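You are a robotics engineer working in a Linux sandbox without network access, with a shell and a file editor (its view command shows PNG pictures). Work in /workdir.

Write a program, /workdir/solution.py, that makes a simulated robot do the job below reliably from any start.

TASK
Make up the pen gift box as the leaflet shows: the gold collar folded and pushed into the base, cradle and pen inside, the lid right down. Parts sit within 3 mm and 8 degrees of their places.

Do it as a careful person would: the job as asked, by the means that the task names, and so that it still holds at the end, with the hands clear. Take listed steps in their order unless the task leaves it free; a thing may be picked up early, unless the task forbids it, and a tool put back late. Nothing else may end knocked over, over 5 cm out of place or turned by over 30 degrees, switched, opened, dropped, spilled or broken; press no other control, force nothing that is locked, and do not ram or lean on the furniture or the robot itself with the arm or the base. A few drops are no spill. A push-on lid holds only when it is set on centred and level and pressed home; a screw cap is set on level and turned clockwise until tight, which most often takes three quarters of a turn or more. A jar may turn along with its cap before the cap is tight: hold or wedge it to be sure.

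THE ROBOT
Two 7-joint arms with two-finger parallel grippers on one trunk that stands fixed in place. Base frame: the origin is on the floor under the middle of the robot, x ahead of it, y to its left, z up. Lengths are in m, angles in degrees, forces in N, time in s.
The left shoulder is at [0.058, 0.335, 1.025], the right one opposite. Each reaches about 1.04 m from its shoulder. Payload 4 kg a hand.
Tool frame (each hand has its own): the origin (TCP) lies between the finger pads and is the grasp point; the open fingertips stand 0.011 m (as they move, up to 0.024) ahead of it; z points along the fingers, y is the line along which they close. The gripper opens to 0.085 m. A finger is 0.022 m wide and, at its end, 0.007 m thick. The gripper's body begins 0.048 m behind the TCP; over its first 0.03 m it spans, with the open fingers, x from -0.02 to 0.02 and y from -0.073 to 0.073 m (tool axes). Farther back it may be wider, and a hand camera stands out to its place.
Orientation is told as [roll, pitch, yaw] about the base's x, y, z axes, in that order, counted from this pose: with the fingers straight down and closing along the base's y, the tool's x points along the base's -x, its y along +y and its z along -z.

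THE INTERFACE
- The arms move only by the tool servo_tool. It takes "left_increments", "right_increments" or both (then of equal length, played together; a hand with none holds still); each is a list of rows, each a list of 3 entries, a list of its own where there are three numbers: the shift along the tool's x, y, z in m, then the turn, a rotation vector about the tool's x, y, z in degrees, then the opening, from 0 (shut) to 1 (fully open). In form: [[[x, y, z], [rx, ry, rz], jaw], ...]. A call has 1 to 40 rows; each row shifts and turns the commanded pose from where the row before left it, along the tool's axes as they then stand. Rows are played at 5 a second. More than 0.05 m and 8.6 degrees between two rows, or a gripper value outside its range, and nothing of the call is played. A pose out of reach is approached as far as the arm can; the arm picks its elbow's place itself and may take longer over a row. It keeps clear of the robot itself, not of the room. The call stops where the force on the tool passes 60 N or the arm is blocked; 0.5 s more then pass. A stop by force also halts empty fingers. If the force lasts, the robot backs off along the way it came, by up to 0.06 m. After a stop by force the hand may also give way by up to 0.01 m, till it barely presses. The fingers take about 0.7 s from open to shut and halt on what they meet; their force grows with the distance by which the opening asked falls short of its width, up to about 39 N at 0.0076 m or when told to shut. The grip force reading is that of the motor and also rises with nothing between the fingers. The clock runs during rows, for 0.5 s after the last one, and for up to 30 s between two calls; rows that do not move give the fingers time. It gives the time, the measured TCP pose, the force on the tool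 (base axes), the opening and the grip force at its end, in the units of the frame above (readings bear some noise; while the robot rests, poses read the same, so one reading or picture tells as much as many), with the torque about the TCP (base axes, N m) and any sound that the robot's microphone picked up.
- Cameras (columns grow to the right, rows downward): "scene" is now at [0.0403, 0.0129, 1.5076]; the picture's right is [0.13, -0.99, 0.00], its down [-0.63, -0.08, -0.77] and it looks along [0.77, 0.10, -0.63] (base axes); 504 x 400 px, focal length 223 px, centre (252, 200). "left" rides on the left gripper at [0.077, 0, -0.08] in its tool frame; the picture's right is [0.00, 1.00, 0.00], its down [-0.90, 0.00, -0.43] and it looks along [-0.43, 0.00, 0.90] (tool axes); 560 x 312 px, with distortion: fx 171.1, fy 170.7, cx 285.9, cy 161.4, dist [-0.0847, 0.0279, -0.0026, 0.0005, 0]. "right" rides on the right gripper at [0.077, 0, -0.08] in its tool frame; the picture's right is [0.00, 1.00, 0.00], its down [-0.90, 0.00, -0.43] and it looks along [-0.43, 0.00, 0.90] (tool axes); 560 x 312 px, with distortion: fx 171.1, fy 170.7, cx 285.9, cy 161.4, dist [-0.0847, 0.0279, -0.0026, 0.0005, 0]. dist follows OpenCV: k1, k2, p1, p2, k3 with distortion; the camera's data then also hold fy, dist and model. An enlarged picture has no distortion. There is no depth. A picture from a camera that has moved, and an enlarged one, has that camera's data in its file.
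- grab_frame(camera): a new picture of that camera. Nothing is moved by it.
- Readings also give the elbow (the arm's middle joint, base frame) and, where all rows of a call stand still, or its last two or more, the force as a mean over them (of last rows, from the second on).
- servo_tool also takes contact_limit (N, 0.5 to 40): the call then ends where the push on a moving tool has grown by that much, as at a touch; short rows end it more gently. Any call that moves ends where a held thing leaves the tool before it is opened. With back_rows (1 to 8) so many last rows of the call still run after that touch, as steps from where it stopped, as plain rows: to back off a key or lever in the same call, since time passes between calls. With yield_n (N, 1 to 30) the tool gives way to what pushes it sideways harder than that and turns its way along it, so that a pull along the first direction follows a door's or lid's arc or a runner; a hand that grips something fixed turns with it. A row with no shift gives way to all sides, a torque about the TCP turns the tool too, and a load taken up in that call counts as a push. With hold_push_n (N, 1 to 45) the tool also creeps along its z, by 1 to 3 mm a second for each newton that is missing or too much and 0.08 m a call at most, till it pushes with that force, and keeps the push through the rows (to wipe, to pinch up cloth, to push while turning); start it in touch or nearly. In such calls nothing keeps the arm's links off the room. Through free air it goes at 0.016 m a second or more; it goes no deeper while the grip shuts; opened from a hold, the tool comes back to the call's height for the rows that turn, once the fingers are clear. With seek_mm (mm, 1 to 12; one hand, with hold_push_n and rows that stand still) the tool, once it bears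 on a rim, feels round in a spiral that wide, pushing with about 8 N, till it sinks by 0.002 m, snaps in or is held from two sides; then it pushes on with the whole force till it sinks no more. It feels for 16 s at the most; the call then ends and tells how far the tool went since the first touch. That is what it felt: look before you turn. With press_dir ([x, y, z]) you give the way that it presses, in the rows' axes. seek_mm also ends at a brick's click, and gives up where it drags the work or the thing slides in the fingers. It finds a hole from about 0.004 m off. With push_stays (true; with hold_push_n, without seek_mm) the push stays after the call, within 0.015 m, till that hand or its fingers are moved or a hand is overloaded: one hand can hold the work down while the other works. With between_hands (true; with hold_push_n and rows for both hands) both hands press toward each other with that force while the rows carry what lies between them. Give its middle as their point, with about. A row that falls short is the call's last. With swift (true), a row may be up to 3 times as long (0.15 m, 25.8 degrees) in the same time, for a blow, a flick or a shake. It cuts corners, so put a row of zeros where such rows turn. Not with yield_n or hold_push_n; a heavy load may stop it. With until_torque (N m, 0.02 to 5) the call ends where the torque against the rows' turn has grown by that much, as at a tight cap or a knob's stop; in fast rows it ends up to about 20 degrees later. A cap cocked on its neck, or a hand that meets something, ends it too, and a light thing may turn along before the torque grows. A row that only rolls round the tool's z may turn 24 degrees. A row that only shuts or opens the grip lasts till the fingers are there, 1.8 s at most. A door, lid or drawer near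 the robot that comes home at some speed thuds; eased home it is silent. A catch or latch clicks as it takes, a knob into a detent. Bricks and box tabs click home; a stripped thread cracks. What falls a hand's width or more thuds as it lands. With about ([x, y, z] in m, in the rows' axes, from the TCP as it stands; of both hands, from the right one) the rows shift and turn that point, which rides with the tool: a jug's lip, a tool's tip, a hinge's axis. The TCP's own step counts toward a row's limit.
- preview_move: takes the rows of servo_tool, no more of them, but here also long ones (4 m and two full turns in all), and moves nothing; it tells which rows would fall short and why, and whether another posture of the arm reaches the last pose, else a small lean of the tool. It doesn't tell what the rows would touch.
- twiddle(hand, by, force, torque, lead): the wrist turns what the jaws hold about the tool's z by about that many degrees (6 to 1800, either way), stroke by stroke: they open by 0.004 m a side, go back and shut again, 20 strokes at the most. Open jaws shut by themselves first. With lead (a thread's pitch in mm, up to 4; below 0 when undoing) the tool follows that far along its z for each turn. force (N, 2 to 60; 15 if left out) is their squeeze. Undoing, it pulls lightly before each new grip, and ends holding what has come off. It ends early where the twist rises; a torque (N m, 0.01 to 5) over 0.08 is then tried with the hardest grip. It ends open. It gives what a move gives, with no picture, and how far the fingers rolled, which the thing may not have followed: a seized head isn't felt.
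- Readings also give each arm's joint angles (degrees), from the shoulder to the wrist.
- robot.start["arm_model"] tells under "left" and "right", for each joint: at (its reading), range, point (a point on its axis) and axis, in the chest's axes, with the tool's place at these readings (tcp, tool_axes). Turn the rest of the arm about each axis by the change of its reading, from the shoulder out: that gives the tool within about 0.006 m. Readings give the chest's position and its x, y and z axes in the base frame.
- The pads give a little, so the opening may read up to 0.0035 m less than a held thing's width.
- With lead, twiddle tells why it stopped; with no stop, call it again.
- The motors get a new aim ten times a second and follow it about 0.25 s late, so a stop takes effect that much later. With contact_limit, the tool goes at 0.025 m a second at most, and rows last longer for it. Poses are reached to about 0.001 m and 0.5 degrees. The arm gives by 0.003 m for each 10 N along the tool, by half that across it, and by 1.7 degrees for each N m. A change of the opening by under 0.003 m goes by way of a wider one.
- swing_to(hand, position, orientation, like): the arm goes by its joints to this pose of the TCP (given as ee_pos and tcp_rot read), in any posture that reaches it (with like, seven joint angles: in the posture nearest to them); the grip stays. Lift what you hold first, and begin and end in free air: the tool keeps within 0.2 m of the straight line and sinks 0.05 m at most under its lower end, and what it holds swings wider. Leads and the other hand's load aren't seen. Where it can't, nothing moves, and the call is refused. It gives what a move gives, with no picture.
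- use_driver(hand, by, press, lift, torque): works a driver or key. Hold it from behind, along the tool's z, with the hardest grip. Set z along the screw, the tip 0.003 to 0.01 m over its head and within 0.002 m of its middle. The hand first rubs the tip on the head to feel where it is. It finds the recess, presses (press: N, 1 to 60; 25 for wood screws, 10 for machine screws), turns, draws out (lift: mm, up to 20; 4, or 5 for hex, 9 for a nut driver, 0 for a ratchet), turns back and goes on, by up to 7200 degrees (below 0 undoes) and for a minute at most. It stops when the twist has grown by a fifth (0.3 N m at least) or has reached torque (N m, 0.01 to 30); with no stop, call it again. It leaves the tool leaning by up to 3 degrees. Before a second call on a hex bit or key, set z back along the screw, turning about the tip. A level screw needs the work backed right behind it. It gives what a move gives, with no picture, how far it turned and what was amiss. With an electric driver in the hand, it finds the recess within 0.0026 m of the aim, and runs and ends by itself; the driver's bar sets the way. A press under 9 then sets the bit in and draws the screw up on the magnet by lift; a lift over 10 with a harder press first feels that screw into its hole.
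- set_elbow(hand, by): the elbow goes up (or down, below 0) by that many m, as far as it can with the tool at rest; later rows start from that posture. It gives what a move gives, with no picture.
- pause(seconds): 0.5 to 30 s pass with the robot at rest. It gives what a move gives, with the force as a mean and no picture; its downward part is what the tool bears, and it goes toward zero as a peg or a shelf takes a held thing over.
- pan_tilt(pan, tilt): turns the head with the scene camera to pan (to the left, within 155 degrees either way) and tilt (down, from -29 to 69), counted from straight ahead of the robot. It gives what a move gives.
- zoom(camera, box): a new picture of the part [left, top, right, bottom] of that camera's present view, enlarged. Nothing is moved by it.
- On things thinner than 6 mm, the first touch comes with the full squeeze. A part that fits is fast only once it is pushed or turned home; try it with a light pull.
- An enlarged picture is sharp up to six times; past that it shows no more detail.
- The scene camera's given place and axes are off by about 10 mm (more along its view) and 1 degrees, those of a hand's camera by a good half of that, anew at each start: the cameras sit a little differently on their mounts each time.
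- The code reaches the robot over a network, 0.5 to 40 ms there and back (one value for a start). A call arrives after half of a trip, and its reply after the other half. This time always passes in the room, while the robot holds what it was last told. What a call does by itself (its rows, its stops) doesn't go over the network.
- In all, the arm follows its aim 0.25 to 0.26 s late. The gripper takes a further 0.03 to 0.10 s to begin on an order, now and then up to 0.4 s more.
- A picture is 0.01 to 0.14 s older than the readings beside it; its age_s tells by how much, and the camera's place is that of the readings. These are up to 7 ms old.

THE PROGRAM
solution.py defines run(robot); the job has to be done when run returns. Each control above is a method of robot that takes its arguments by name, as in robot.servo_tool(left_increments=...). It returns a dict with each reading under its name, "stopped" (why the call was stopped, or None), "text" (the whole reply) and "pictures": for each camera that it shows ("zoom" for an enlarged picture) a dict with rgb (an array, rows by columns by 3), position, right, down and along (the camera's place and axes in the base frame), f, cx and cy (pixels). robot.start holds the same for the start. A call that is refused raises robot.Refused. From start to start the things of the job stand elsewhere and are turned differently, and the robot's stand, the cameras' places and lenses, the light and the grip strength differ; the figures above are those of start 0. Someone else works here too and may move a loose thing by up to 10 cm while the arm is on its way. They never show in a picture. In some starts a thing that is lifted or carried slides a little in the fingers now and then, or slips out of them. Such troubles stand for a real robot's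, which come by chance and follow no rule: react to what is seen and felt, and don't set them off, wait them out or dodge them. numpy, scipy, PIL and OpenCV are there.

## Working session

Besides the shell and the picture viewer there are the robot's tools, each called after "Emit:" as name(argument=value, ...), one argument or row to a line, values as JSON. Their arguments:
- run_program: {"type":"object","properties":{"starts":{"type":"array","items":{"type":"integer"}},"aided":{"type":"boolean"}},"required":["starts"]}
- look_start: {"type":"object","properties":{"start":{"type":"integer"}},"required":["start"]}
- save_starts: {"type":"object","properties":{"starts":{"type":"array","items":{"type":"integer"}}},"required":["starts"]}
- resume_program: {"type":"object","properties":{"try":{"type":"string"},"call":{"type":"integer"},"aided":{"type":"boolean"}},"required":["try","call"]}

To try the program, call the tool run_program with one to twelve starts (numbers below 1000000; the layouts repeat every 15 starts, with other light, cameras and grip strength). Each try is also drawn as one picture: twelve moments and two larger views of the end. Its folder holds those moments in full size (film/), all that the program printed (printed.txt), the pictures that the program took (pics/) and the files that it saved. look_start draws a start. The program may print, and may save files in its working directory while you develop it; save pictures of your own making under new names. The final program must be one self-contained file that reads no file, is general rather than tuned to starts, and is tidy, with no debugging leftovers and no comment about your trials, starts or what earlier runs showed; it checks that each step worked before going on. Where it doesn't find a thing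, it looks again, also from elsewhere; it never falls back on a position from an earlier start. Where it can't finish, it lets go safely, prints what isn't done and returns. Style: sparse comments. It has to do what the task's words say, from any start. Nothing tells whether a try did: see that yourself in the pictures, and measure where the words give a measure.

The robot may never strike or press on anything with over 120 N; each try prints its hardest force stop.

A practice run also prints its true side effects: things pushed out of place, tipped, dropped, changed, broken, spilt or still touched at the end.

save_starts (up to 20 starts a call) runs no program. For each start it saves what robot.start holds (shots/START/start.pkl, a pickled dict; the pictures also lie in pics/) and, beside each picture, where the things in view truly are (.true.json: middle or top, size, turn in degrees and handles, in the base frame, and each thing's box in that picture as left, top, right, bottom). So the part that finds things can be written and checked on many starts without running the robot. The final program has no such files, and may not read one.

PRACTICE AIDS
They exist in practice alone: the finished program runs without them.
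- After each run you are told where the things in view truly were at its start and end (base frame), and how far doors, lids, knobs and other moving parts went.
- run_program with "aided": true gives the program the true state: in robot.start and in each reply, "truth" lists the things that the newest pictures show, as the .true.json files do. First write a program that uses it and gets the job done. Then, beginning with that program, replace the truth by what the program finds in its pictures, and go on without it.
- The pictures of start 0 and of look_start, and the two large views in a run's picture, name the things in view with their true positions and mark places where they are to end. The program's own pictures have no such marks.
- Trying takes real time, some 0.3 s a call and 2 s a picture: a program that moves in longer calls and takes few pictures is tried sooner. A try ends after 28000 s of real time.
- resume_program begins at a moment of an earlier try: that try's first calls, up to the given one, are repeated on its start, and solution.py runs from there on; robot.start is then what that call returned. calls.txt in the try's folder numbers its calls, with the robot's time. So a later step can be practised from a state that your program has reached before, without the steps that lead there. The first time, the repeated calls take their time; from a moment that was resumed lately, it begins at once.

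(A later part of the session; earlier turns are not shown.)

```bash
cd /workdir; cat dev/src/30_shapes.py dev/src/40_vision.py
```

```text
# Shapes are lists of convex parts (colour, corner points): x along the length, z up from the underside.
LENGTH, WIDTH, BASE_HEIGHT, LID_HEIGHT, BOARD = 0.172, 0.058, 0.024, 0.020, 0.0025
CARD, FLAP, HINGE_X, HINGE_Y, BLOCK_HEIGHT = 0.0015, 0.033, 0.0822, 0.0252, 0.012
CRADLE_LENGTH, CRADLE_WIDTH, CRADLE_HEIGHT, RIDGE, RIDGE_HEIGHT = 0.161, 0.047, 0.022, 0.018, 0.019
PEN_LENGTH, PEN_WIDTH = 0.1364, 0.012
FLOOR = 0.003
RIM = FLOOR + CARD / 2 + FLAP
SEATS = {'collar': BASE_HEIGHT, 'cradle': FLOOR + CARD, 'pen': 0.0205, 'lid': BASE_HEIGHT}
FLAP_WAYS = [Y, -Y, X, -X]


def block(x, y, z):
    """Corners of a block; each size is a range, or one length centred on zero."""
    return np.array(list(product(*[s if isinstance(s, tuple) else (-s / 2, s / 2) for s in (x, y, z)])))


def flap_frame(k, bend):
    """Middle of a flap's crease, and its axes: outward over the flap, along the crease, its inner face."""
    out = FLAP_WAYS[k]
    axes = frame(Z * cos(bend) - out * sin(bend), out * cos(bend) + Z * sin(bend))
    return out * (HINGE_Y if k < 2 else HINGE_X) + Z * CARD / 2, axes


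def collar_shape(bends):
    parts = [('card', block(2 * HINGE_X, 2 * HINGE_Y, (0, CARD)))]
    for k, bend in enumerate(bends):
        half, cut = (HINGE_X if k < 2 else HINGE_Y) - 0.0012, 0.003
        corners = [(0, half), (FLAP - cut, half), (FLAP, half - cut)]
        points = np.array([[a, b * s, c * CARD / 2] for a, b in corners for s in (1, -1) for c in (1, -1)])
        crease, axes = flap_frame(k, bend)
        parts.append(('card', crease + points @ axes.T))
    return parts


def base_shape(_):
    parts = [('green', block(LENGTH, WIDTH, (0, BOARD)))]
    for s in (1, -1):
        parts.append(('green', block(LENGTH, (s * (WIDTH / 2 - BOARD), s * WIDTH / 2), (0, BASE_HEIGHT))))
        parts.append(('green', block((s * (LENGTH / 2 - BOARD), s * LENGTH / 2), WIDTH, (0, BASE_HEIGHT))))
    return parts


def box_shape(form):
    """The base with the collar in it; the form holds the four bends and how far the two long walls stand proud."""
    proud = [form[4:].mean(), *form[4:], form[4:].mean(), form[4:].mean()]
    return base_shape(()) + [(colour, points + Z * (FLOOR + lift)) for (colour, points), lift in zip(collar_shape(form[:4]), proud)]


def closed_shape(form):
    """The box with its lid on; the form holds how far the lid is off its place."""
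    return [('lid', block(LENGTH, WIDTH, (0, BASE_HEIGHT))), ('lid', block(LENGTH, WIDTH, (0, LID_HEIGHT)) + Z * BASE_HEIGHT + form)]


def lid_shape(_):
    return [('lid', block(LENGTH, WIDTH, (0, LID_HEIGHT)))]


def cradle_shape(_):
    ends = [('black', block((s * 0.071, s * 0.076), RIDGE, (0, CRADLE_HEIGHT))) for s in (1, -1)]
    return [('black', block(CRADLE_LENGTH, CRADLE_WIDTH, (0, 0.002))), ('black', block(0.152, RIDGE, (0, RIDGE_HEIGHT)))] + ends


def pen_shape(form):
    """The form holds how much thicker the pen looks, which depends on what lies behind it."""
    rings = np.array([(PEN_LENGTH / 2, 0.003), (0.0625, 0.0045), (0.055, 0.0053), (0.04, 0.0058)]) + [0, form[0]]
    return [('pen', np.array([[s * x, r * cos(a), PEN_WIDTH / 2 + r * sin(a)]
                              for x, r in rings for s in (1, -1) for a in range(0, 360, 30)]))]


def rest_shape(_):
    posts = [('wood', block((s * 0.032, s * 0.042), 0.028, (0, 0.01))) for s in (1, -1)]
    return [('wood', block(0.09, 0.04, (0, 0.004)))] + posts


def support_shape(_):
    return [('wood', block(0.14, 0.04, (0, BLOCK_HEIGHT)))]


def gripper_shape(gap):
    """The gripper in its tool frame, a little oversized."""
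    inner, tip = gap / 2 - 0.001, fingertip(gap) + 0.0015
    parts = [block(0.07, 0.09, (-0.085, -0.068)), block(0.04, 0.05, (-0.07, -0.047))]
    for s in (1, -1):
        parts.append(block(0.025, (s * inner, s * (inner + 0.0095)), (tip - 0.042, tip)))
        parts.append(block(0.02, (s * inner, s * (inner + 0.016)), (tip - 0.044, tip - 0.006)))
        parts.append(np.r_[block(0.032, (s * inner, s * (inner + 0.017)), (tip - 0.05, tip - 0.039)),
                           block(0.032, (s * inner, s * (inner + 0.033)), (tip - 0.056, tip - 0.046)),
                           block(0.042, (s * 0.008, s * (0.068 + gap / 12)), (-0.085, -0.075))])
    return parts


def finger_points(gap):
    """Points on the fingers, in the tool frame, that may meet things beside the one they grip."""
    profile = [(0.011, 0, 0), (0.011, 0.007, 0), (0.008, 0.014, 0.006), (0.008, 0.014, 0.022), (0.015, 0.017, 0.041), (0.015, 0.031, 0.048)]
    return np.array([[x * a, s * (gap / 2 + y), fingertip(gap) - back] for x, y, back in profile for a in (-1, 0, 1) for s in (1, -1)])


# grip: the width between the fingers; low: the fingertips' height over the underside; play: that of the form.
Kind = namedtuple('Kind', 'shape colours length width height grip low form play', defaults=(0, 0, (), ()))
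KINDS = {
    'collar': Kind(collar_shape, ['gold'], 0.18, 0.11, CARD, 0.047, 0, [0] * 4, [3] * 4),
    'base': Kind(base_shape, ['green'], LENGTH, WIDTH, BASE_HEIGHT, WIDTH, 0.005),
    'box': Kind(box_shape, ['green', 'gold', 'black', 'red'], LENGTH, WIDTH, RIM, WIDTH, 0.005, [88.3] * 4 + [0] * 2, [0.8] * 4 + [0.0007] * 2),
    'closed': Kind(closed_shape, ['lid', 'gold'], LENGTH, WIDTH, BASE_HEIGHT + LID_HEIGHT, WIDTH, 0.005, [0] * 3, [0.003, 0.002, 0.003]),
    'lid': Kind(lid_shape, ['lid'], LENGTH, WIDTH, LID_HEIGHT, WIDTH, 0.004),
    'cradle': Kind(cradle_shape, ['black'], CRADLE_LENGTH, CRADLE_WIDTH, CRADLE_HEIGHT, RIDGE, 0.008),
    'pen': Kind(pen_shape, ['red'], PEN_LENGTH, PEN_WIDTH, PEN_WIDTH, PEN_WIDTH, -0.0005, [0], [0.0005]),
    'rest': Kind(rest_shape, ['wood'], 0.09, 0.04, 0.008),
    'support': Kind(support_shape, ['wood'], 0.14, 0.04, BLOCK_HEIGHT),
}


class Thing:
    """A kind of thing at a pose. form holds the shape's own figures, such as the collar's bends."""

    def __init__(self, name, p, R, form=None):
        self.name, self.kind, self.p, self.R = name, KINDS[name], np.array(p, float), R
        self.form = np.array(self.kind.form if form is None else form, float)

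    @property
    def yaw(self):
        return bearing(self.R[:, 0])

    @property
    def lean(self):
        return np.degrees(np.arccos(min(self.R[2, 2], 1.0)))

    def at(self, local):
        return self.p + np.asarray(local, float) @ self.R.T

    def parts(self):
        return [(colour, self.at(points)) for colour, points in self.kind.shape(self.form)]

    def points(self):
        return np.vstack([points for _, points in self.parts()])

    def spread(self, share=1.0):
        """Points all over the underside, or over a middle share of its length."""
        width = self.kind.width * (0.6 if self.name == 'collar' and min(self.form[:2]) > 40 else 1)
        return self.at([[x * self.kind.length / 2, y * width / 2, 0] for x in np.linspace(-share, share, 11) for y in (-1, 0, 1)])

    def placed(self, p, R):
        return Thing(self.name, p, R, self.form)

    def nudged(self, by):
        """Shifted and turned along its own axes, and with its form changed by any further figures."""
        by = np.r_[by, np.zeros(6 + len(self.form))]
        return Thing(self.name, self.at(by[:3]), self.R @ spin(by[3:6]), self.form + by[6:6 + len(self.form)])

    def flap(self, k, bend=None):
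        crease, axes = flap_frame(k, self.form[k] if bend is None else bend)
        return self.at(crease), self.R @ axes

    def facing(self, way):
        """The same thing, described with its x axis toward the way."""
        if self.R[:, 0] @ way >= 0:
            return self
        form = self.form.reshape(-1, 2)[:, ::-1].ravel() if self.name in ('collar', 'box') else self.form
        return Thing(self.name, self.p, self.R @ spin(180 * Z), form)

    def seen_from(self, p, R):
        return self.placed(R.T @ (self.p - p), R.T @ self.R)

    def carried_by(self, p, R):
        return self.placed(p + R @ self.p, R @ self.R)

    def squeezed(self, p, R, gap=0.0):
        """The thing in the tool frame once the fingers at p, R have centred it, and squared it as far as their opening shows."""
        load, pads = self.seen_from(p, R), Z * (fingertip(self.kind.grip) - 0.008)
        askew = np.array([1, max(0.0, gap - self.kind.grip) / FINGER, 1])
        axes = frame(load.R[:, 2] * [1, 0, 1], np.clip(load.R[:, 0], -askew, askew))
        return self.placed(pads - axes @ ((pads - load.p) @ load.R * [1, 0, 1]), axes)

    def hand_for(self, goal):
        """The tool pose that brings this thing, given in the tool frame, to the goal."""
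        R = goal.R @ self.R.T
        return goal.p - R @ self.p, R

    def covers(self, point, margin=0.0):
        return all(np.abs((point - self.p) @ self.R)[:2] < np.array([self.kind.length, self.kind.width]) / 2 + margin)

    def clearance(self, points):
        """How far the nearest of the points stays beside or over the thing."""
        local = (points - self.p) @ self.R
        solids = [corners for _, corners in self.kind.shape(self.form)]
        if self.name in ('base', 'box'):
            solids = [np.vstack(solids)]
        return min(np.c_[local - corners.max(0), (corners.min(0) - local)[:, :2]].max(1).min() for corners in solids)


TONES = {'lid': 'green', 'wood': 'card'}
Solid = namedtuple('Solid', 'name tone planes')


def solids(name, parts):
    return [Solid(name, TONES.get(colour, colour), ConvexHull(points).equations) for colour, points in parts]


class Camera:
    """What has been learnt about a camera: the table's colour in it, and how it sits off its given place."""

    def __init__(self, name):
        self.name, self.white, self.offset = name, None, np.zeros(6)


class View:
    """An undistorted picture, sorted into the colours of the parts, with the solids known to be about."""

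    def __init__(self, camera, picture, about):
        self.camera, self.about = camera, about
        self.origin = np.array(picture['position'], float)
        self.axes = np.array([picture['right'], picture['down'], picture['along']], float).T
        self.f, self.centre = picture['f'], np.array([picture['cx'], picture['cy']]) - 0.5
        self.rgb = np.array(picture['rgb'], np.float32)
        self.size = np.array(self.rgb.shape[1::-1])
        if camera.white is None:
            bright = self.rgb.max(2)
            grey = (self.rgb.min(2) > 0.68 * bright) & (bright > 0.55 * np.percentile(bright, 90))
            camera.white = np.median(self.rgb[grey], 0)
        tone = np.log((cv2.GaussianBlur(self.rgb, (0, 0), 0.7) + 4) / (camera.white + 4))
        rg, gb, level = tone[..., 0] - tone[..., 1], tone[..., 1] - tone[..., 2], np.exp(tone.max(2))

        def over(value, limit, soft=0.08):
            return np.clip(0.5 + (value - limit) / soft, 0, 1).astype(np.float32)

        self.maps = {
            'gold': over(gb, 0.40) * over(rg, 0.05) * over(-rg, -0.55),
            'card': over(gb, 0.22) * over(rg, 0.04) * over(-rg, -0.55),
            'wood': over(rg, 0.12) * over(-rg, -0.36) * over(gb, 0.15) * over(-gb, -0.42),
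            'green': over(-rg, 0.15),
            'black': over(-level, -0.55) * over(rg - gb, 0.04, 0.06) * over(-rg, -0.2),
            'red': over(rg, 0.5),
            'table': over(-np.hypot(rg, gb), -0.1) * over(level, 0.52),
        }
        self.maps['pen'] = np.maximum(self.maps['red'], self.maps['gold'])
        self.maps['lid'] = cv2.morphologyEx(self.maps['green'], cv2.MORPH_CLOSE, np.ones((5, 5)))

    def pose(self, extra=0.0):
        offset = self.camera.offset + extra
        return self.origin + self.axes @ offset[:3], self.axes @ spin(offset[3:])

    def project(self, points, extra=0.0):
        origin, axes = self.pose(extra)
        local = (points - origin) @ axes
        return local[..., :2] / np.maximum(local[..., 2:], 0.01) * self.f + self.centre

    def rays(self, pixels, extra=0.0):
        origin, axes = self.pose(extra)
        return origin, np.c_[(pixels - self.centre) / self.f, np.ones(len(pixels))] @ axes.T

    def shows(self, pixels, margin=0.0):
        return np.all((pixels >= margin) & (pixels <= self.size - 1 - margin), axis=-1)

    def sample(self, image, pixels):
        return cv2.remap(image, pixels.astype(np.float32), None, cv2.INTER_LINEAR, borderMode=cv2.BORDER_REPLICATE)

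    def others(self, name):
        return [solid for solid in self.about if solid.name != name]

    def first_hit(self, among, pixels, extra=0.0):
        """Which of the solids shows at each pixel (-1 for none), and how squarely it is seen there."""
        origin, rays = self.rays(pixels, extra)
        nearest, depth, facing = np.full(len(rays), -1), np.full(len(rays), np.inf), np.ones(len(rays))
        for k, (_, _, planes) in enumerate(among):
            slope, height = rays @ planes[:, :3].T, planes[:, :3] @ origin + planes[:, 3]
            with np.errstate(divide='ignore', invalid='ignore'):
                t = -height / slope
            entries = np.where(slope < 0, t, -np.inf)
            enter, leave = entries.max(1), np.where(slope > 0, t, np.inf).min(1)
            hit = (enter < leave) & (enter > 0) & (enter < depth)
            nearest[hit], depth[hit], facing[hit] = k, enter[hit], -slope[hit, entries[hit].argmax(1)]
        return nearest, facing

    def hidden(self, pixels):
        """Whether pixels lie outside the picture or on the robot."""
        robot = [solid for solid in self.about if solid.name == 'robot']
        return ~self.shows(pixels) | (self.first_hit(robot, pixels.reshape(-1, 2))[0] >= 0).reshape(pixels.shape[:-1])


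def outline(view, name, parts, extra):
    """Points on the visible colour borders: corner indices, share between them, outward normal, part and pixel; and their colours."""
    first, rows = 0, []
    for k, (_, points) in enumerate(parts):
        pixels = np.clip(view.project(points, extra), -3000, 3000)
        a = cv2.convexHull(pixels.astype(np.float32), returnPoints=False).ravel()
        b = np.roll(a, -1)
        edge = pixels[b] - pixels[a]
        length = np.linalg.norm(edge, axis=1) + 1e-9
        along = np.arange(1.0, length.sum(), 3.5)
        i = np.searchsorted(np.cumsum(length), along)
        t = 1 - (np.cumsum(length)[i] - along) / length[i]
        normal = edge[i, ::-1] * [1, -1] / length[i, None]
        rows.append(np.c_[first + a[i], first + b[i], t, normal, np.full(len(i), k), pixels[a[i]] + t[:, None] * edge[i]])
        first += len(points)
    rows = np.vstack(rows)
    rows = rows[view.shows(rows[:, 6:], 4)]
    normal, part, pixels = rows[:, 3:5], rows[:, 5].astype(int), rows[:, 6:]
    everything = solids(name, parts) + view.others(name)
    tones = np.array([solid.tone for solid in everything] + ['table'])
    probes = np.vstack([pixels + off * normal for off in (-0.3, -2.0, -4.0, -6.5, 0.5, 2.5)])
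    hits, facing = (found.reshape(6, -1) for found in view.first_hit(everything, probes, extra))
    own, inside, outside = tones[part], tones[hits[2:4]], tones[hits[4:]]
    broad = (tones[hits[1]] == own) & ((inside == own) | (inside == 'table')).all(0)
    glancing = (own == 'green') & (facing[0] < 0.17)
    visible = (hits[0] == part) & broad & ~glancing & ((outside != own) & (outside != 'robot')).all(0)
    colours = np.where((own == 'pen') & (outside == 'card').any(0), 'red', np.array([colour for colour, _ in parts])[part])
    return rows[visible], colours[visible]


def borders(view, colour, pixels, normal, reach):
    """How far along each normal the colour really ends (nan where it does not)."""
    steps = np.arange(-reach - 4, reach + 4.1, 0.5)
    lines = pixels[:, None] + steps[:, None] * normal[:, None]
    share = np.cumsum(view.sample(view.maps[colour], lines), 1)
    middle = np.arange(8, len(steps) - 8)
    drop = (share[:, middle - 1] - share[:, middle - 6] - share[:, middle + 5] + share[:, middle]) / 5
    drop[~view.shows(lines[:, middle], 2)] = 0
    best = np.argmax(drop - 0.25 * np.abs(steps[middle]) / reach, 1)
    each = np.arange(len(pixels))
    near = middle[best][:, None] + np.arange(-6, 7)
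    rgb = view.sample(view.rgb, lines)[each[:, None], near]
    beyond = rgb[:, -3:].mean(1) + 1
    contrast = rgb[:, :3].mean(1) - beyond
    if colour == 'card':  # its cut edges are lit brightly, so only the hue tells where it ends
        contrast -= beyond * ((contrast * beyond).sum(1) / (beyond * beyond).sum(1))[:, None]
    level = np.einsum('nsc,nc->ns', rgb, contrast)
    fall = np.maximum(level[:, :-2] - level[:, 2:], 0)
    fall = np.maximum(fall - 0.4 * fall.max(1, keepdims=True), 0) + 1e-9
    where = (fall * steps[near][:, 1:-1]).sum(1) / fall.sum(1)
    return np.where((drop[each, best] > 0.55) & (np.linalg.norm(contrast, axis=1) > 12), where, np.nan)


def fit(views, thing, play, reach=0.012, cameras=()):
    """Fits a thing's outline to views, within its play (m, degrees), along with the offsets of some cameras.

    Views may also give way a little to one another. The result carries match, the share of its outline that was found.
    """
    n = len(play)
    mount = {True: [0.012] * 3 + [1.2] * 3, False: [0.007] * 3 + [0.8] * 3}
    give = [[0.0003] * 2] * len(views) if len(views) > 1 and not cameras else []
    play = np.maximum(np.concatenate([play, *give, *[mount[camera.name == 'scene'] for camera in cameras]]), 1e-9)
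    theta = np.zeros(len(play))

    def extra(view, theta):
        if give:
            return np.r_[theta[n:].reshape(-1, 2)[views.index(view)], np.zeros(4)]
        return theta[n:].reshape(-1, 6)[cameras.index(view.camera)] if view.camera in cameras else 0.0

    def shape(theta):
        return thing.nudged(theta[:n]).parts()

    def corners(theta):
        points = np.vstack([points for _, points in shape(theta)])
        return [view.project(points, extra(view, theta)) for view in views]

    def across(marks, pixels):
        return np.concatenate([np.einsum('nc,nc->n', uv[m[:, 0].astype(int)] * (1 - m[:, 2:3]) + uv[m[:, 1].astype(int)] * m[:, 2:3], m[:, 3:5])
                               for m, uv in zip(marks, pixels)])

    for share in (1.0, 0.7, 0.4, 0.15, 0.0, 0.0):
        parts, marks, gaps, spans = shape(theta), [], [], []
        for view in views:
            span = int(np.clip(share * reach * view.f / np.linalg.norm(thing.p - view.origin), 3, 60))
            m, colours = outline(view, thing.name, parts, extra(view, theta))
            gap = np.full(len(m), np.nan)
            for colour in set(colours):
                own = colours == colour
                gap[own] = borders(view, colour, m[own, 6:], m[own, 3:5], span)
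            marks.append(m)
            gaps.append(gap)
            spans.append(np.full(len(m), span))
        gap, span = np.concatenate(gaps), np.concatenate(spans)
        seen, counts = np.isfinite(gap), [len(m) for m in marks]
        trust = np.repeat([0.25 if len(views) == 1 or view.camera.name != 'scene' else 0.08 for view in views], counts)
        start = across(marks, corners(theta))
        goal = start + np.nan_to_num(gap)
        J = np.array([(across(marks, corners(theta + 1e-3 * step)) - start) / 1e-3 for step in np.diag(play)]).T
        change = np.zeros(len(play))
        for scale in (0.8, 0.5, 0.3, 0.2, 0.2):
            miss = goal - start - J @ change
            weight = trust * seen / (1 + (miss / (scale * span)) ** 2) ** 2
            H = J.T @ (weight[:, None] * J) + np.eye(len(play))
            change += np.linalg.solve(H, J.T @ (weight * miss) - theta / play - change)
        theta += change * play
    result = thing.nudged(theta[:n])
    slack = [(0.0014 if view.camera.name == 'scene' else 0.0007) * view.f / np.linalg.norm(thing.p - view.origin) for view in views]
    hits = seen & (np.abs(goal - across(marks, corners(theta))) < np.repeat(np.maximum(slack, 1.3), counts))
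    result.matches = [part.sum() / max(len(part), 15) for part in np.split(hits, np.cumsum(counts)[:-1])]
    result.match = hits.sum() / max(len(hits), 30)
    result.offsets = [camera.offset + more for camera, more in zip(cameras, np.split(theta[n:], len(cameras) or 1))]
    result.dbg = (marks, gaps, hits, thing, play[:n], reach)  #DBG
    return result


def best_of(things):
    return max(things, key=lambda thing: thing.match, default=None)


def level_grid(middle, half, cell):
    x, y = (np.arange(-h, h, cell) for h in half)
    return np.stack(np.broadcast_arrays(middle[0] + x[:, None], middle[1] + y, middle[2]), -1)


def sightings(view, colours, length, width, grid, allowed=True, count=3):
    """The places and yaws on a level grid where a rectangle of these colours stands out best."""
    cell = grid[0, 1, 1] - grid[0, 0, 1]
    image = np.clip(sum(view.maps[colour] for colour in colours), 0, 1)
    pixels = view.project(grid)
    plan = np.where(~view.hidden(pixels) & allowed, view.sample(image, pixels), 0.25).astype(np.float32)
    reach = int((np.hypot(length, width) / 2 + 0.025) / cell)
    offsets = np.moveaxis(np.mgrid[-reach:reach + 1, -reach:reach + 1], 0, -1) * cell
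    yaws, scores = np.arange(0, 180, 6), []
    for yaw in yaws:
        beyond = (np.abs(offsets @ spin(yaw * Z)[:2, :2]) - [length / 2, width / 2]).max(-1)
        inside, ring = beyond < 0, (beyond > 0.003) & (beyond < 0.018)
        kernel = inside / inside.sum() - 0.8 * ring / ring.sum()
        scores.append(cv2.filter2D(plan, -1, kernel.astype(np.float32), borderType=cv2.BORDER_REPLICATE))
    scores = np.array(scores)
    best, found = scores.max(0), []
    while len(found) < count and best.max() > 0.3:
        i, j = np.unravel_index(best.argmax(), best.shape)
        yaw = yaws[scores[:, i, j].argmax()]
        found.append((grid[i, j].copy(), yaw))
        best[(np.abs((grid - grid[i, j]) @ spin(yaw * Z))[..., :2] < [length * 0.7, width / 2 + 0.012]).all(-1)] = 0
    return found


def top_fits(view, thing):
    """Tells the green things apart by their tops: the base is plain, the lid printed, the box lined with gold."""
    low, high = {'base': (0.8, 1), 'lid': (0.2, 0.8), 'closed': (0.2, 0.8), 'box': (0, 0.15)}.get(thing.name, (0, 1))
    pixels = view.project(thing.at(level_grid([0, 0, thing.kind.height], (0.06, 0.012), 0.002))).reshape(-1, 2)
    own = solids(thing.name, thing.parts())
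    seen = view.shows(pixels) & (view.first_hit(own + view.others(thing.name), pixels)[0] < len(own))
    return seen.mean() < 0.5 or low <= view.sample(view.maps['green'], pixels[None, seen]).mean() <= high + 1e-6
```

```bash
cd /workdir; cat dev/src/50_bench.py
```

```text
# awkward: the thing that had better be moved first.
Grip = namedtuple('Grip', 'cost arm p R gap awkward')


class Bench:
    """Looking at the table, and picking things up and putting them down on it."""
    MIDDLE, HALF, CELL = np.array([0.72, 0.0]), (0.3, 0.6), 0.003
    CARRY = 0.06

    def __init__(self, robot):
        self.rig = Rig(robot)
        self.arms = self.rig.arms
        self.cameras = {name: Camera(name) for name in ('scene', 'left', 'right')}
        self.lenses = dict(robot.start['pictures'])
        self.table = 0.74
        self.things, self.leads, self.packed = {}, {}, []
        self.box, self.bends = 'base', np.zeros(4)
        self.overview = self.top = self.bare = None

    def picture(self, name, points=None, margin=0.025):
        """A view from a camera, enlarged to the points."""
        lens = self.lenses[name]
        self.rig.rest()
        size = np.array(lens['rgb'].shape[1::-1])
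        middle, half = size / 2, size / 2
        if points is not None:
            if name == 'scene':
                origin, axes = np.array(lens['position']), np.array([lens['right'], lens['down'], lens['along']]).T
            else:
                arm = getattr(self.rig, name)
                origin, axes = arm.pos + arm.axes @ CAMERA_AT, arm.axes @ CAMERA_AXES
            local = (points - origin) @ axes
            depth = np.maximum(local[:, 2:], 0.02)
            pixels, pad = local[:, :2] / depth * lens['f'] + [lens['cx'], lens['cy']], margin * lens['f'] / depth
            low, high = np.maximum((pixels - pad).min(0), 0), np.minimum((pixels + pad).max(0), size)
            half = half * np.clip(((high - low) / size).max(), 1 / 6, 1)
            middle = np.clip((low + high) / 2, half, size - half)
        reply = self.rig.call('zoom', camera=name, box=[int(round(v)) for v in (*(middle - half), *(middle + half))])
        about = solids('robot', [('robot', part) for arm in self.arms for part in arm.body(arm.name != name)])
        for thing in [*self.things.values(), *[arm.carried for arm in self.arms if arm.load]]:
            about += solids(thing.name, thing.parts())
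        return View(self.cameras[name], reply['pictures']['zoom'], about)

    def rise(self, arm, height):
        if arm.p[2] < self.table + height - 0.01:
            arm.move(arm.within_reach(np.r_[arm.p[:2], self.table + height], arm.R), step=0.02)

    def park(self, arm):
        spot = np.array([0.45, 0.5 * arm.side, self.table + 0.26])
        if not arm.load and np.linalg.norm(arm.p - spot) > 0.02:
            self.rise(arm, 0.12)
            arm.travel(spot, downward(0), OPEN)
            arm.unwind([-20, 18, 0, 93, 0, 69, 25])

    def look_from(self, arm, target, swing=0, tilt=14, distance=0.2):
        """Brings a hand's camera to face the target over the fingers."""
        R = downward(bearing(target - arm.shoulder) + swing * arm.side, tilt)
        self.rise(arm, 0.1)
        arm.travel(target - R @ (distance * np.array([-sin(14), 0, cos(14)]) + CAMERA_AT), R, OPEN)

    def grid(self, z):
        return level_grid([*self.MIDDLE, z], self.HALF, self.CELL)

    def survey(self, *names):
        """Parks the hands, maps the table top with the scene camera and notes where the things lie."""
        for arm in self.arms:
            self.park(arm)
        if self.overview is None:
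            self.rig.call('pan_tilt', pan=0, tilt=49)
            self.lenses['scene'] = self.rig.call('grab_frame', camera='scene')['pictures']['scene']
        view = self.overview = self.picture('scene', np.array([[x, y, self.table] for x in (0.52, 1.0) for y in (-0.5, 0.5)]))
        pixels = view.project(self.grid(self.table))
        bare = (view.sample(view.maps['table'], pixels) > 0.5) & view.shows(pixels)
        self.bare = cv2.morphologyEx(bare.astype(np.uint8), cv2.MORPH_CLOSE, np.ones((2, 2)))
        outlines, _ = cv2.findContours(self.bare, cv2.RETR_EXTERNAL, cv2.CHAIN_APPROX_SIMPLE)
        self.top = cv2.fillConvexPoly(np.zeros_like(self.bare), cv2.convexHull(max(outlines, key=cv2.contourArea)), 1)
        for name in set(names) & set(self.things):
            known = self.things[name]
            seen = fit([view], known, [0.006, 0.006, 0, 0, 0, 3])
            if seen.match < 0.6 or np.linalg.norm(seen.p - known.p) > 0.012:
                self.lose(name, known.p)
                view.about = view.others(name)
        for name in names:
            thing = name not in self.things and self.detect(name, view)
            if thing:
                self.things[name] = thing
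                view.about += solids(name, thing.parts())

    def lose(self, name, place):
        self.things.pop(name, None)
        self.leads[name] = place

    def last_place(self, name):
        return self.things[name].p if name in self.things else self.leads.get(name)

    def cells(self, points):
        cells = np.rint((points[..., :2] - self.MIDDLE + self.HALF) / self.CELL).astype(int)
        cells = np.clip(cells, 0, np.array(self.top.shape) - 1)
        return cells[..., 0], cells[..., 1]

    def lying(self, name, p, yaw, height=0.0):
        return Thing(name, [*p[:2], self.table + height], spin(yaw * Z), self.bends if name == 'collar' else None)

    def on_box(self, name, p):
        return name in SEATS and self.box in self.things and self.things[self.box].covers(p, 0.005)

    def refine(self, views, guess, reach=0.012):
        """Fits a thing near the guess: lying level, unless the hands' cameras show that it leans on something."""
        name, form = guess.name, np.array(guess.kind.play)
        z, roll, pitch = {'pen': (0.003, 0, 3), 'collar': (0.007, 1, 1)}.get(name, (0.0004, 0, 0))
        close, boxed = views[-1].camera.name != 'scene', self.on_box(name, guess.p)
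        level = guess if z > 0.001 or boxed else Thing(name, [*guess.p[:2], self.table], spin(guess.yaw * Z), guess.form)
        found = fit(views, level, [0.01, 0.01, z, roll, pitch, 8, *form], reach)
        if close and min(found.matches) < 0.75 and len(form):
            found = best_of([found, fit(views, level, [0.01, 0.01, z, roll, pitch, 8, *4 * form], reach)])
        if close and found.match < 0.8 and name in (*SEATS, self.box):
            roll, heights = 12 * (name != 'pen'), (0.012, RIM) if boxed else (0.012,)
            starts = [level.nudged([0, 0, height + self.table - level.p[2], 0, tilt]) for height in heights for tilt in (0, -12, 12)]
            loose = best_of(fit(views, start, [0.015, 0.015, 0.012, roll, 10, 8, *form], 0.02) for start in [guess] + starts)
            if loose.match > max(0.7, found.match + 0.15):
                found = loose
        if not top_fits(views[-1], found):
            found.match = 0.0
        DBG.fit('', views, found)  #DBG
        return found

    def spots(self, name, view, near=None, count=3):
        """Places and yaws where a view shows a patch like the thing."""
        kind, z = KINDS[name], self.table + (BLOCK_HEIGHT if name == 'collar' else KINDS[name].height / 2)
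        grid = self.grid(z) if near is None else level_grid([*near[:2], z], (0.22, 0.22), self.CELL)
        taken = [thing.p for other, thing in self.things.items() if other != name and {name, other} <= {'base', 'lid'}]
        return [(p, yaw) for p, yaw in sightings(view, kind.colours, kind.length, kind.width, grid, self.top[self.cells(grid)] > 0, count)
                if all(np.linalg.norm((p - other)[:2]) > 0.025 for other in taken)]

    def detect(self, name, view, near=None):
        """The best match for a thing in a view, or None."""
        turns = (0, 180) if name == 'collar' and self.bends.any() else (0,)
        found = [self.refine([view], self.lying(name, p, yaw + turn, SEATS[name] if self.on_box(name, p) else BLOCK_HEIGHT * (name == 'collar')))
                 for p, yaw in self.spots(name, view, near) for turn in turns]
        return best_of(thing for thing in found if thing.match > (0.35 if name == 'rest' else 0.5))

    def nearest(self, place):
        return min([arm for arm in self.arms if not arm.load], key=lambda arm: np.linalg.norm(place - arm.shoulder))

    def find(self, name):
        """A thing as last seen; if it is missing, the hands' cameras look for it in the likely places and then all over."""
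        if name not in self.things:
            places = [p for p, _ in self.spots(name, self.overview, count=2)] + [(x, y) for x in (0.62, 0.82) for y in (0.3, 0.0, -0.3)]
            for place in [self.leads[name]] + places if name in self.leads else places:
                target = np.r_[place[:2], self.table]
                arm = self.nearest(target)
                self.park(self.rig.other(arm))
                self.look_from(arm, target, 0, 25, 0.26)
                thing = self.detect(name, self.picture(arm.name), target)
                if thing:
                    self.things[name] = thing
                    break
            else:
                raise Setback(f'the {name} is nowhere to be seen')
        return self.things[name]

    def sight(self, name, arm, earlier=()):
        """Measures a thing with a hand's camera; gives the views that agree on it, or none if it has moved."""
        guess = self.things[name]
        views = [*earlier, self.picture(arm.name, guess.points())]
        thing = self.refine(views, guess)
        if min(*thing.matches, thing.match) < 0.6:
            views, thing = [], self.detect(name, self.picture(arm.name), guess.p)
        if thing is None:
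            self.lose(name, guess.p)
            raise Setback(f'the {name} is not where it was')
        self.things[name] = thing
        return views if np.linalg.norm((thing.p - guess.p)[:2]) < (0.005 if earlier else 0.025) else []

    def sight_neighbours(self, name, arm):
        near = [thing for other, thing in self.things.items()
                if other not in (name, 'support', self.box, *self.packed) and thing.clearance(self.things[name].spread()) < 0.035]
        view = near and self.picture(arm.name)
        for thing in near:
            seen = self.refine([view], thing)
            if seen.match > 0.6:
                self.things[thing.name] = seen

    def aim_scene(self, thing, view=None):
        """Brings the scene camera's picture into line with a thing that a hand's camera has measured."""
        scene = self.cameras['scene']
        seen = fit([view or self.picture('scene', thing.points(), 0.04)], thing, [0], 0.015, [scene])
        DBG.say('aim', seen.match, (seen.offsets[0] - scene.offset) * ([1e3] * 3 + [1] * 3))  #DBG
        if seen.match > 0.5:
            scene.offset = seen.offsets[0]

    def calibrate(self):
        """Works out how the cameras sit, and the table's height, from views of the flat collar."""
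        for camera in self.cameras.values():
            camera.offset = np.zeros(6)
        self.things = {}
        self.survey()
        spots = self.spots('collar', self.overview, count=1)
        collar = self.lying('collar', *spots[0], BLOCK_HEIGHT) if spots else self.find('collar')
        from_scene, views, places = collar.p, [], []
        for arm in self.arms:
            for swing, tilt, distance in [(0, 10, 0.28), (70, 30, 0.21), (0, 20, 0.2), (-70, 30, 0.21), (-20, 5, 0.2)]:
                self.look_from(arm, collar.p, swing, tilt, distance)
                views.append(self.picture(arm.name, collar.points(), 0.03 if swing or tilt > 10 else 0.08))
                spots = self.spots('collar', views[-1], collar.p, 1)
                if not spots:
                    raise Setback('the collar is not in view')
                places.append(spots[0][0])
                collar = self.lying('collar', np.median(places, 0), spots[0][1] if len(places) == 1 else collar.yaw, BLOCK_HEIGHT)
            self.park(arm)
        hands = [self.cameras[arm.name] for arm in self.arms]
        collar = fit(views, collar, [0.02, 0.02, 0.02, 0, 0, 8], 0.028, hands)
        DBG.fit('calibration', views[:1], collar)  #DBG
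        if min(collar.matches) < 0.8:
            raise Setback('the views of the collar do not agree')
        for camera, offset in zip(hands, collar.offsets):
            camera.offset = offset
        self.cameras['scene'].offset[:3] = self.overview.axes.T @ (collar.p - from_scene)
        self.aim_scene(collar, self.overview)
        self.table = collar.p[2] - BLOCK_HEIGHT
        self.things['support'] = Thing('support', collar.p - Z * BLOCK_HEIGHT, collar.R)
        DBG.say('table', self.table, *[c.offset * ([1e3] * 3 + [1] * 3) for c in hands])  #DBG

    def crowding(self, points, *ignored):
        """How deep the points reach into the room around other things, and the thing that is most in the way."""
        depths = {name: np.clip(0.003 - thing.clearance(points + Z * 0.0025), 0, 0.015)
                  for name, thing in self.things.items() if name not in (*ignored, *self.packed)}
        worst = max(depths, key=depths.get, default=None)
        return sum(depths.values()), worst if worst and depths[worst] > 0.0025 else None

    def grip_pose(self, thing, azimuth, tilt, shift):
        kind = thing.kind
        R = thing.R @ downward(azimuth, tilt)
        tip = thing.at([shift, 0, kind.low + 0.011 * sin(tilt)]) + (R[:, 2] - thing.R[:, 2] * (R[:, 2] @ thing.R[:, 2])) * 0.006
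        lowest = tip[2] - 0.011 * abs(R[2, 0])
        return tip - R[:, 2] * fingertip(kind.grip) + Z * max(0.0, self.table + 0.0005 - lowest), R

    def plan_grip(self, thing, arms, goal):
        """The easiest grip across the thing from which the arm also reaches the goal, or None."""
        kind, options = thing.kind, []
        tilts, shifts = ((4, 12, 20, 30), (0.012, 0.026, 0.04)) if thing.name == 'pen' else ((15, 25, 35, 42), (0.012, 0.026))
        boxed = thing.name != 'lid' and self.on_box(thing.name, thing.p)
        skews, slacks = ((0,), (min(0.007, 0.0213 - kind.grip),)) if boxed else ((0, 12, -12, 23, -23), (0.014, 0.007))
        for arm, flip, tilt, skew, shift in product(arms, (0, 180), tilts, skews, (0, *shifts, *np.negative(shifts))):
            p, R = self.grip_pose(thing, flip + skew, tilt, shift)
            spare = min(arm.spare_reach(p, R), arm.spare_reach(p + Z * 0.05, R))
            swing = abs(wrap(bearing(R[:, 0]) - bearing(p - arm.shoulder)))
            if spare < 0 or swing > 120:
                continue
            load = thing.squeezed(p, R)
            end, axes = load.hand_for(self.turned_for(arm, load, goal))
            if min(arm.spare_reach(end, axes), arm.spare_reach(end + Z * 0.06, axes)) > 0:
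                cost = tilt / 25 + abs(skew) * (0.04 + 2 * kind.grip) + abs(shift) * 40 + swing / 200 + max(0, 0.015 - spare) * 50
                options += [(cost + 0.012 / slack, arm, p, R, skew, slack, load) for slack in slacks]
        best = None
        for cost, arm, p, R, skew, slack, load in sorted(options, key=lambda option: option[0]):
            if best and cost > best.cost:
                break
            gap = min(OPEN, (kind.grip + 0.024 * abs(sin(skew))) / cos(skew) + slack)
            points = p + np.r_[finger_points(gap), finger_points(kind.grip)] @ R.T
            points = np.r_[points, load.carried_by(p, R).spread()] if skew else points
            depth, blocker = self.crowding(points, thing.name, *[self.box] * self.on_box(thing.name, thing.p))
            if not best or cost + 1200 * depth < best.cost:
                best = Grip(cost + 1200 * depth, arm, p, R, gap, blocker or (thing.name if skew and kind.grip > FINGER else None))
        return best

    @staticmethod
    def turned_for(arm, load, goal):
        """The goal the way round in which the hand leans to its own side."""
        lean = goal.R @ (load.R[0] + load.R[2]) * [1, 1, 0]
        return goal if lean @ (goal.p - arm.shoulder - Y * arm.side * 0.3) > 0 else goal.facing(-goal.R[:, 0])

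    def grasp(self, arm, p, R, thing, beyond=0.0):
        """Goes straight down to the pose, or feels for the table a way beyond it, and shuts the fingers on the thing."""
        grip, gap = thing.kind.grip, arm.gap
        arm.settle(0.001)
        if arm.lower(p, 2.5, beyond) > (0.003 if thing.name == 'pen' else 0.005):
            raise Setback(f'something beside the {thing.name} is under the fingers')
        arm.move(gap=max(0.0, grip - 0.0065), rows=4)
        arm.move(rows=2)
        DBG.say('grasp', arm.name, thing.name, 'width', arm.width, 'force', arm.read('gripper_force'), arm.force, (arm.pos - p) * 1e3)  #DBG
        if not -0.004 < arm.width - grip < 0.003 + FINGER * abs(R[:, 1] @ thing.R[:, 0]):
            arm.move(gap=gap, rows=4)
            raise Setback(f'the fingers missed the {thing.name}')
        arm.load, arm.origin = thing.squeezed(arm.pos, arm.axes, arm.width), thing
        for name in [thing.name] + self.packed * (thing.name == self.box):
            self.things.pop(name, None)

    def approach(self, name, goal):
        """Brings a hand over a thing, measures it from two places, and gives the grip for it."""
        thing, arms, views = self.find(name), self.arms, []
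        for _ in range(8):
            grip = self.plan_grip(thing, arms, goal) or self.plan_grip(thing, self.arms, goal)
            if grip is None:
                raise Setback(f'the {name} is out of reach')
            _, arm, p, R, gap, _ = grip
            if [arm] != arms:
                self.park(self.rig.other(arm))
                arms, views = [arm], []
            if len(views) == 2:
                DBG.say('grip', name, grip.cost, 'gap', gap, 'tilt', np.degrees(np.arccos(-R[2, 2])), 'at', (p - thing.p) @ thing.R * 1e3, grip.awkward)  #DBG
                return grip
            aside = R[:, 1] * np.sign(R[:, 1] @ (arm.shoulder - p)) * 0.05
            self.rise(arm, 0.07)
            arm.travel(p + (Z * 0.045 if views else Z * 0.095 + aside), R, gap)
            views = self.sight(name, arm, views)
            thing = self.things[name]
            if len(views) == 1:
                self.sight_neighbours(name, arm)
        raise Setback(f'the {name} does not lie still')

    def take(self, name, grip):
        _, arm, p, R, gap, _ = grip
        arm.travel(p + Z * (KINDS[name].height + 0.006), R, gap)
        self.grasp(arm, p, R, self.things[name])
        arm.move(arm.within_reach(arm.p + Z * self.CARRY, R), step=0.02)
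        self.check_load(arm)
        return arm

    def check_load(self, arm, *more_views):
        """Measures how the thing sits in the fingers."""
        guess = arm.carried.squeezed(arm.pos, arm.axes, arm.width).carried_by(arm.pos, arm.axes)
        if arm.width < guess.kind.grip - 0.0045:
            raise Setback(f'the {guess.name} has slipped out')
        views = [*more_views, self.picture(arm.name, guess.points(), 0.015)]
        roll, form = 0.8 * (guess.name != 'pen'), guess.kind.play
        seen = fit(views, guess, [0.004, 0.0006, 0.002, roll, 2, 0.8, *form], 0.008)
        if seen.match < 0.8:
            tries = [fit(views, guess.nudged([x, 0, 0, 0, pitch]), [0.01, 0.0015, 0.005, 2 * roll, 8, 4, *form], 0.014)
                     for x, pitch in product((0, -0.015, 0.015), (0, -15, 15))]
            loose = best_of(tries)
            seen = loose if loose.match > seen.match + 0.05 else seen
        DBG.fit('held', views, seen)  #DBG
        if seen.match < 0.45:
            raise Setback(f'the {guess.name} does not sit in the fingers')
        arm.carry(seen)

    def let_go(self, arm, widen=0.008):
        way = -arm.R[:, 2] if arm.gap == 0 else Z
        arm.load = None
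        arm.move(np.r_[arm.p[:2], max(arm.p[2], arm.pos[2])], gap=min(OPEN, arm.width + widen), rows=3)
        arm.move(rows=1)
        arm.move(arm.within_reach(arm.p + way * 0.06, arm.R), step=0.015)

    def put_down(self, arm, spot):
        goal = self.turned_for(arm, arm.load, spot)
        p, R = arm.load.hand_for(goal)
        arm.travel(p + Z * self.CARRY, R)
        self.check_load(arm)
        p, R = arm.load.hand_for(goal)
        arm.move(p + Z * 0.03, R, step=0.02)
        if arm.lower(p, 2.5, 0.005) > 0.008:
            arm.move(p + Z * self.CARRY, step=0.02)
            raise Setback(f'something lies where the {spot.name} was to go')
        self.things[spot.name] = arm.carried.placed(goal.p, goal.R)
        self.let_go(arm)

    def put_back(self, arm):
        """Sets the load down by feel: where it came from, or else in a free place."""
        name, origin = arm.load.name, arm.origin

        def pose(spot):
            ways = [arm.load.hand_for(spot.facing(way * spot.R[:, 0])) for way in (1, -1)]
            return min(ways, key=lambda way: np.linalg.norm(turn_of(way[1] @ arm.R.T)) + 360 * (arm.spare_reach(way[0] + Z * 0.03, way[1]) < 0))

        def reach(spot):
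            return arm.spare_reach(*pose(spot)) - 0.005

        usable = reach(origin) > 0 and origin.lean < 5 and not self.crowding(origin.spread(), 'support', 'rest')[1]
        p, R = pose(origin if usable else self.free_spot(name, lambda spot: (reach(spot), 0)))
        arm.move(arm.within_reach(arm.p + Z * max(0.0, self.table + self.CARRY - arm.carried.p[2]), arm.R), step=0.02)
        arm.travel(p + Z * self.CARRY, R)
        arm.lower(p, 2.5, 0.005)
        self.things[name] = arm.carried
        self.let_go(arm, 0.016 if arm.gap == 0 else 0.007)

    def free_spot(self, name, spare_reach):
        """The roomiest place for a thing near the middle of the table, within the reach asked for."""
        bare, view = self.bare.copy(), self.overview
        if name in self.things:
            own = np.zeros(view.rgb.shape[:2], np.uint8)
            cv2.fillConvexPoly(own, cv2.convexHull(view.project(self.things[name].points()).astype(np.int32)), 1)
            bare |= view.sample(cv2.dilate(own, np.ones((7, 7))), view.project(self.grid(self.table)))
        room = cv2.distanceTransform(bare & cv2.erode(self.top, np.ones((13, 13))), cv2.DIST_L2, 3) * self.CELL
        jaws = np.array([[x, s * (KINDS[name].grip / 2 + 0.011), 0] for x in (-0.012, 0.012) for s in (1, -1)])
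        rim = np.r_[self.lying(name, (0, 0), 0).spread(), jaws]
        options = []
        for x, y, yaw in product(np.arange(0.52, 0.8, 0.009), np.arange(-0.3, 0.31, 0.015), (90, 75, 105, 60, 120)):
            clear = room[self.cells(rim @ spin(yaw * Z).T + [x, y, 0])].min()
            if clear > 0:
                options.append((min(clear, 0.025) - 0.03 * np.hypot(x - 0.6, y) - abs(yaw - 90) * 5e-5, x, y, yaw))
        best, loose = None, [thing for other, thing in self.things.items() if other in SEATS and other not in (name, *self.packed)]
        for score, x, y, yaw in sorted(options, reverse=True):
            if best and score < best[0]:
                break
            spot = self.lying(name, [x, y], yaw)
            needed, wished = spare_reach(spot)
            score += 0.3 * np.clip(wished, -0.025, 0) - 0.3 * sum(max(0, 0.028 - spot.clearance(thing.spread(0.4))) for thing in loose)
            if needed > 0 and (not best or score > best[0]) and not self.crowding(spot.spread(), name)[1]:
                best = score, spot
        if not best:
            raise Setback(f'there is no room for the {name}')
        DBG.say('spot', name, best[1].p * 1e3, best[1].yaw, 'score', best[0])  #DBG
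        return best[1]
```

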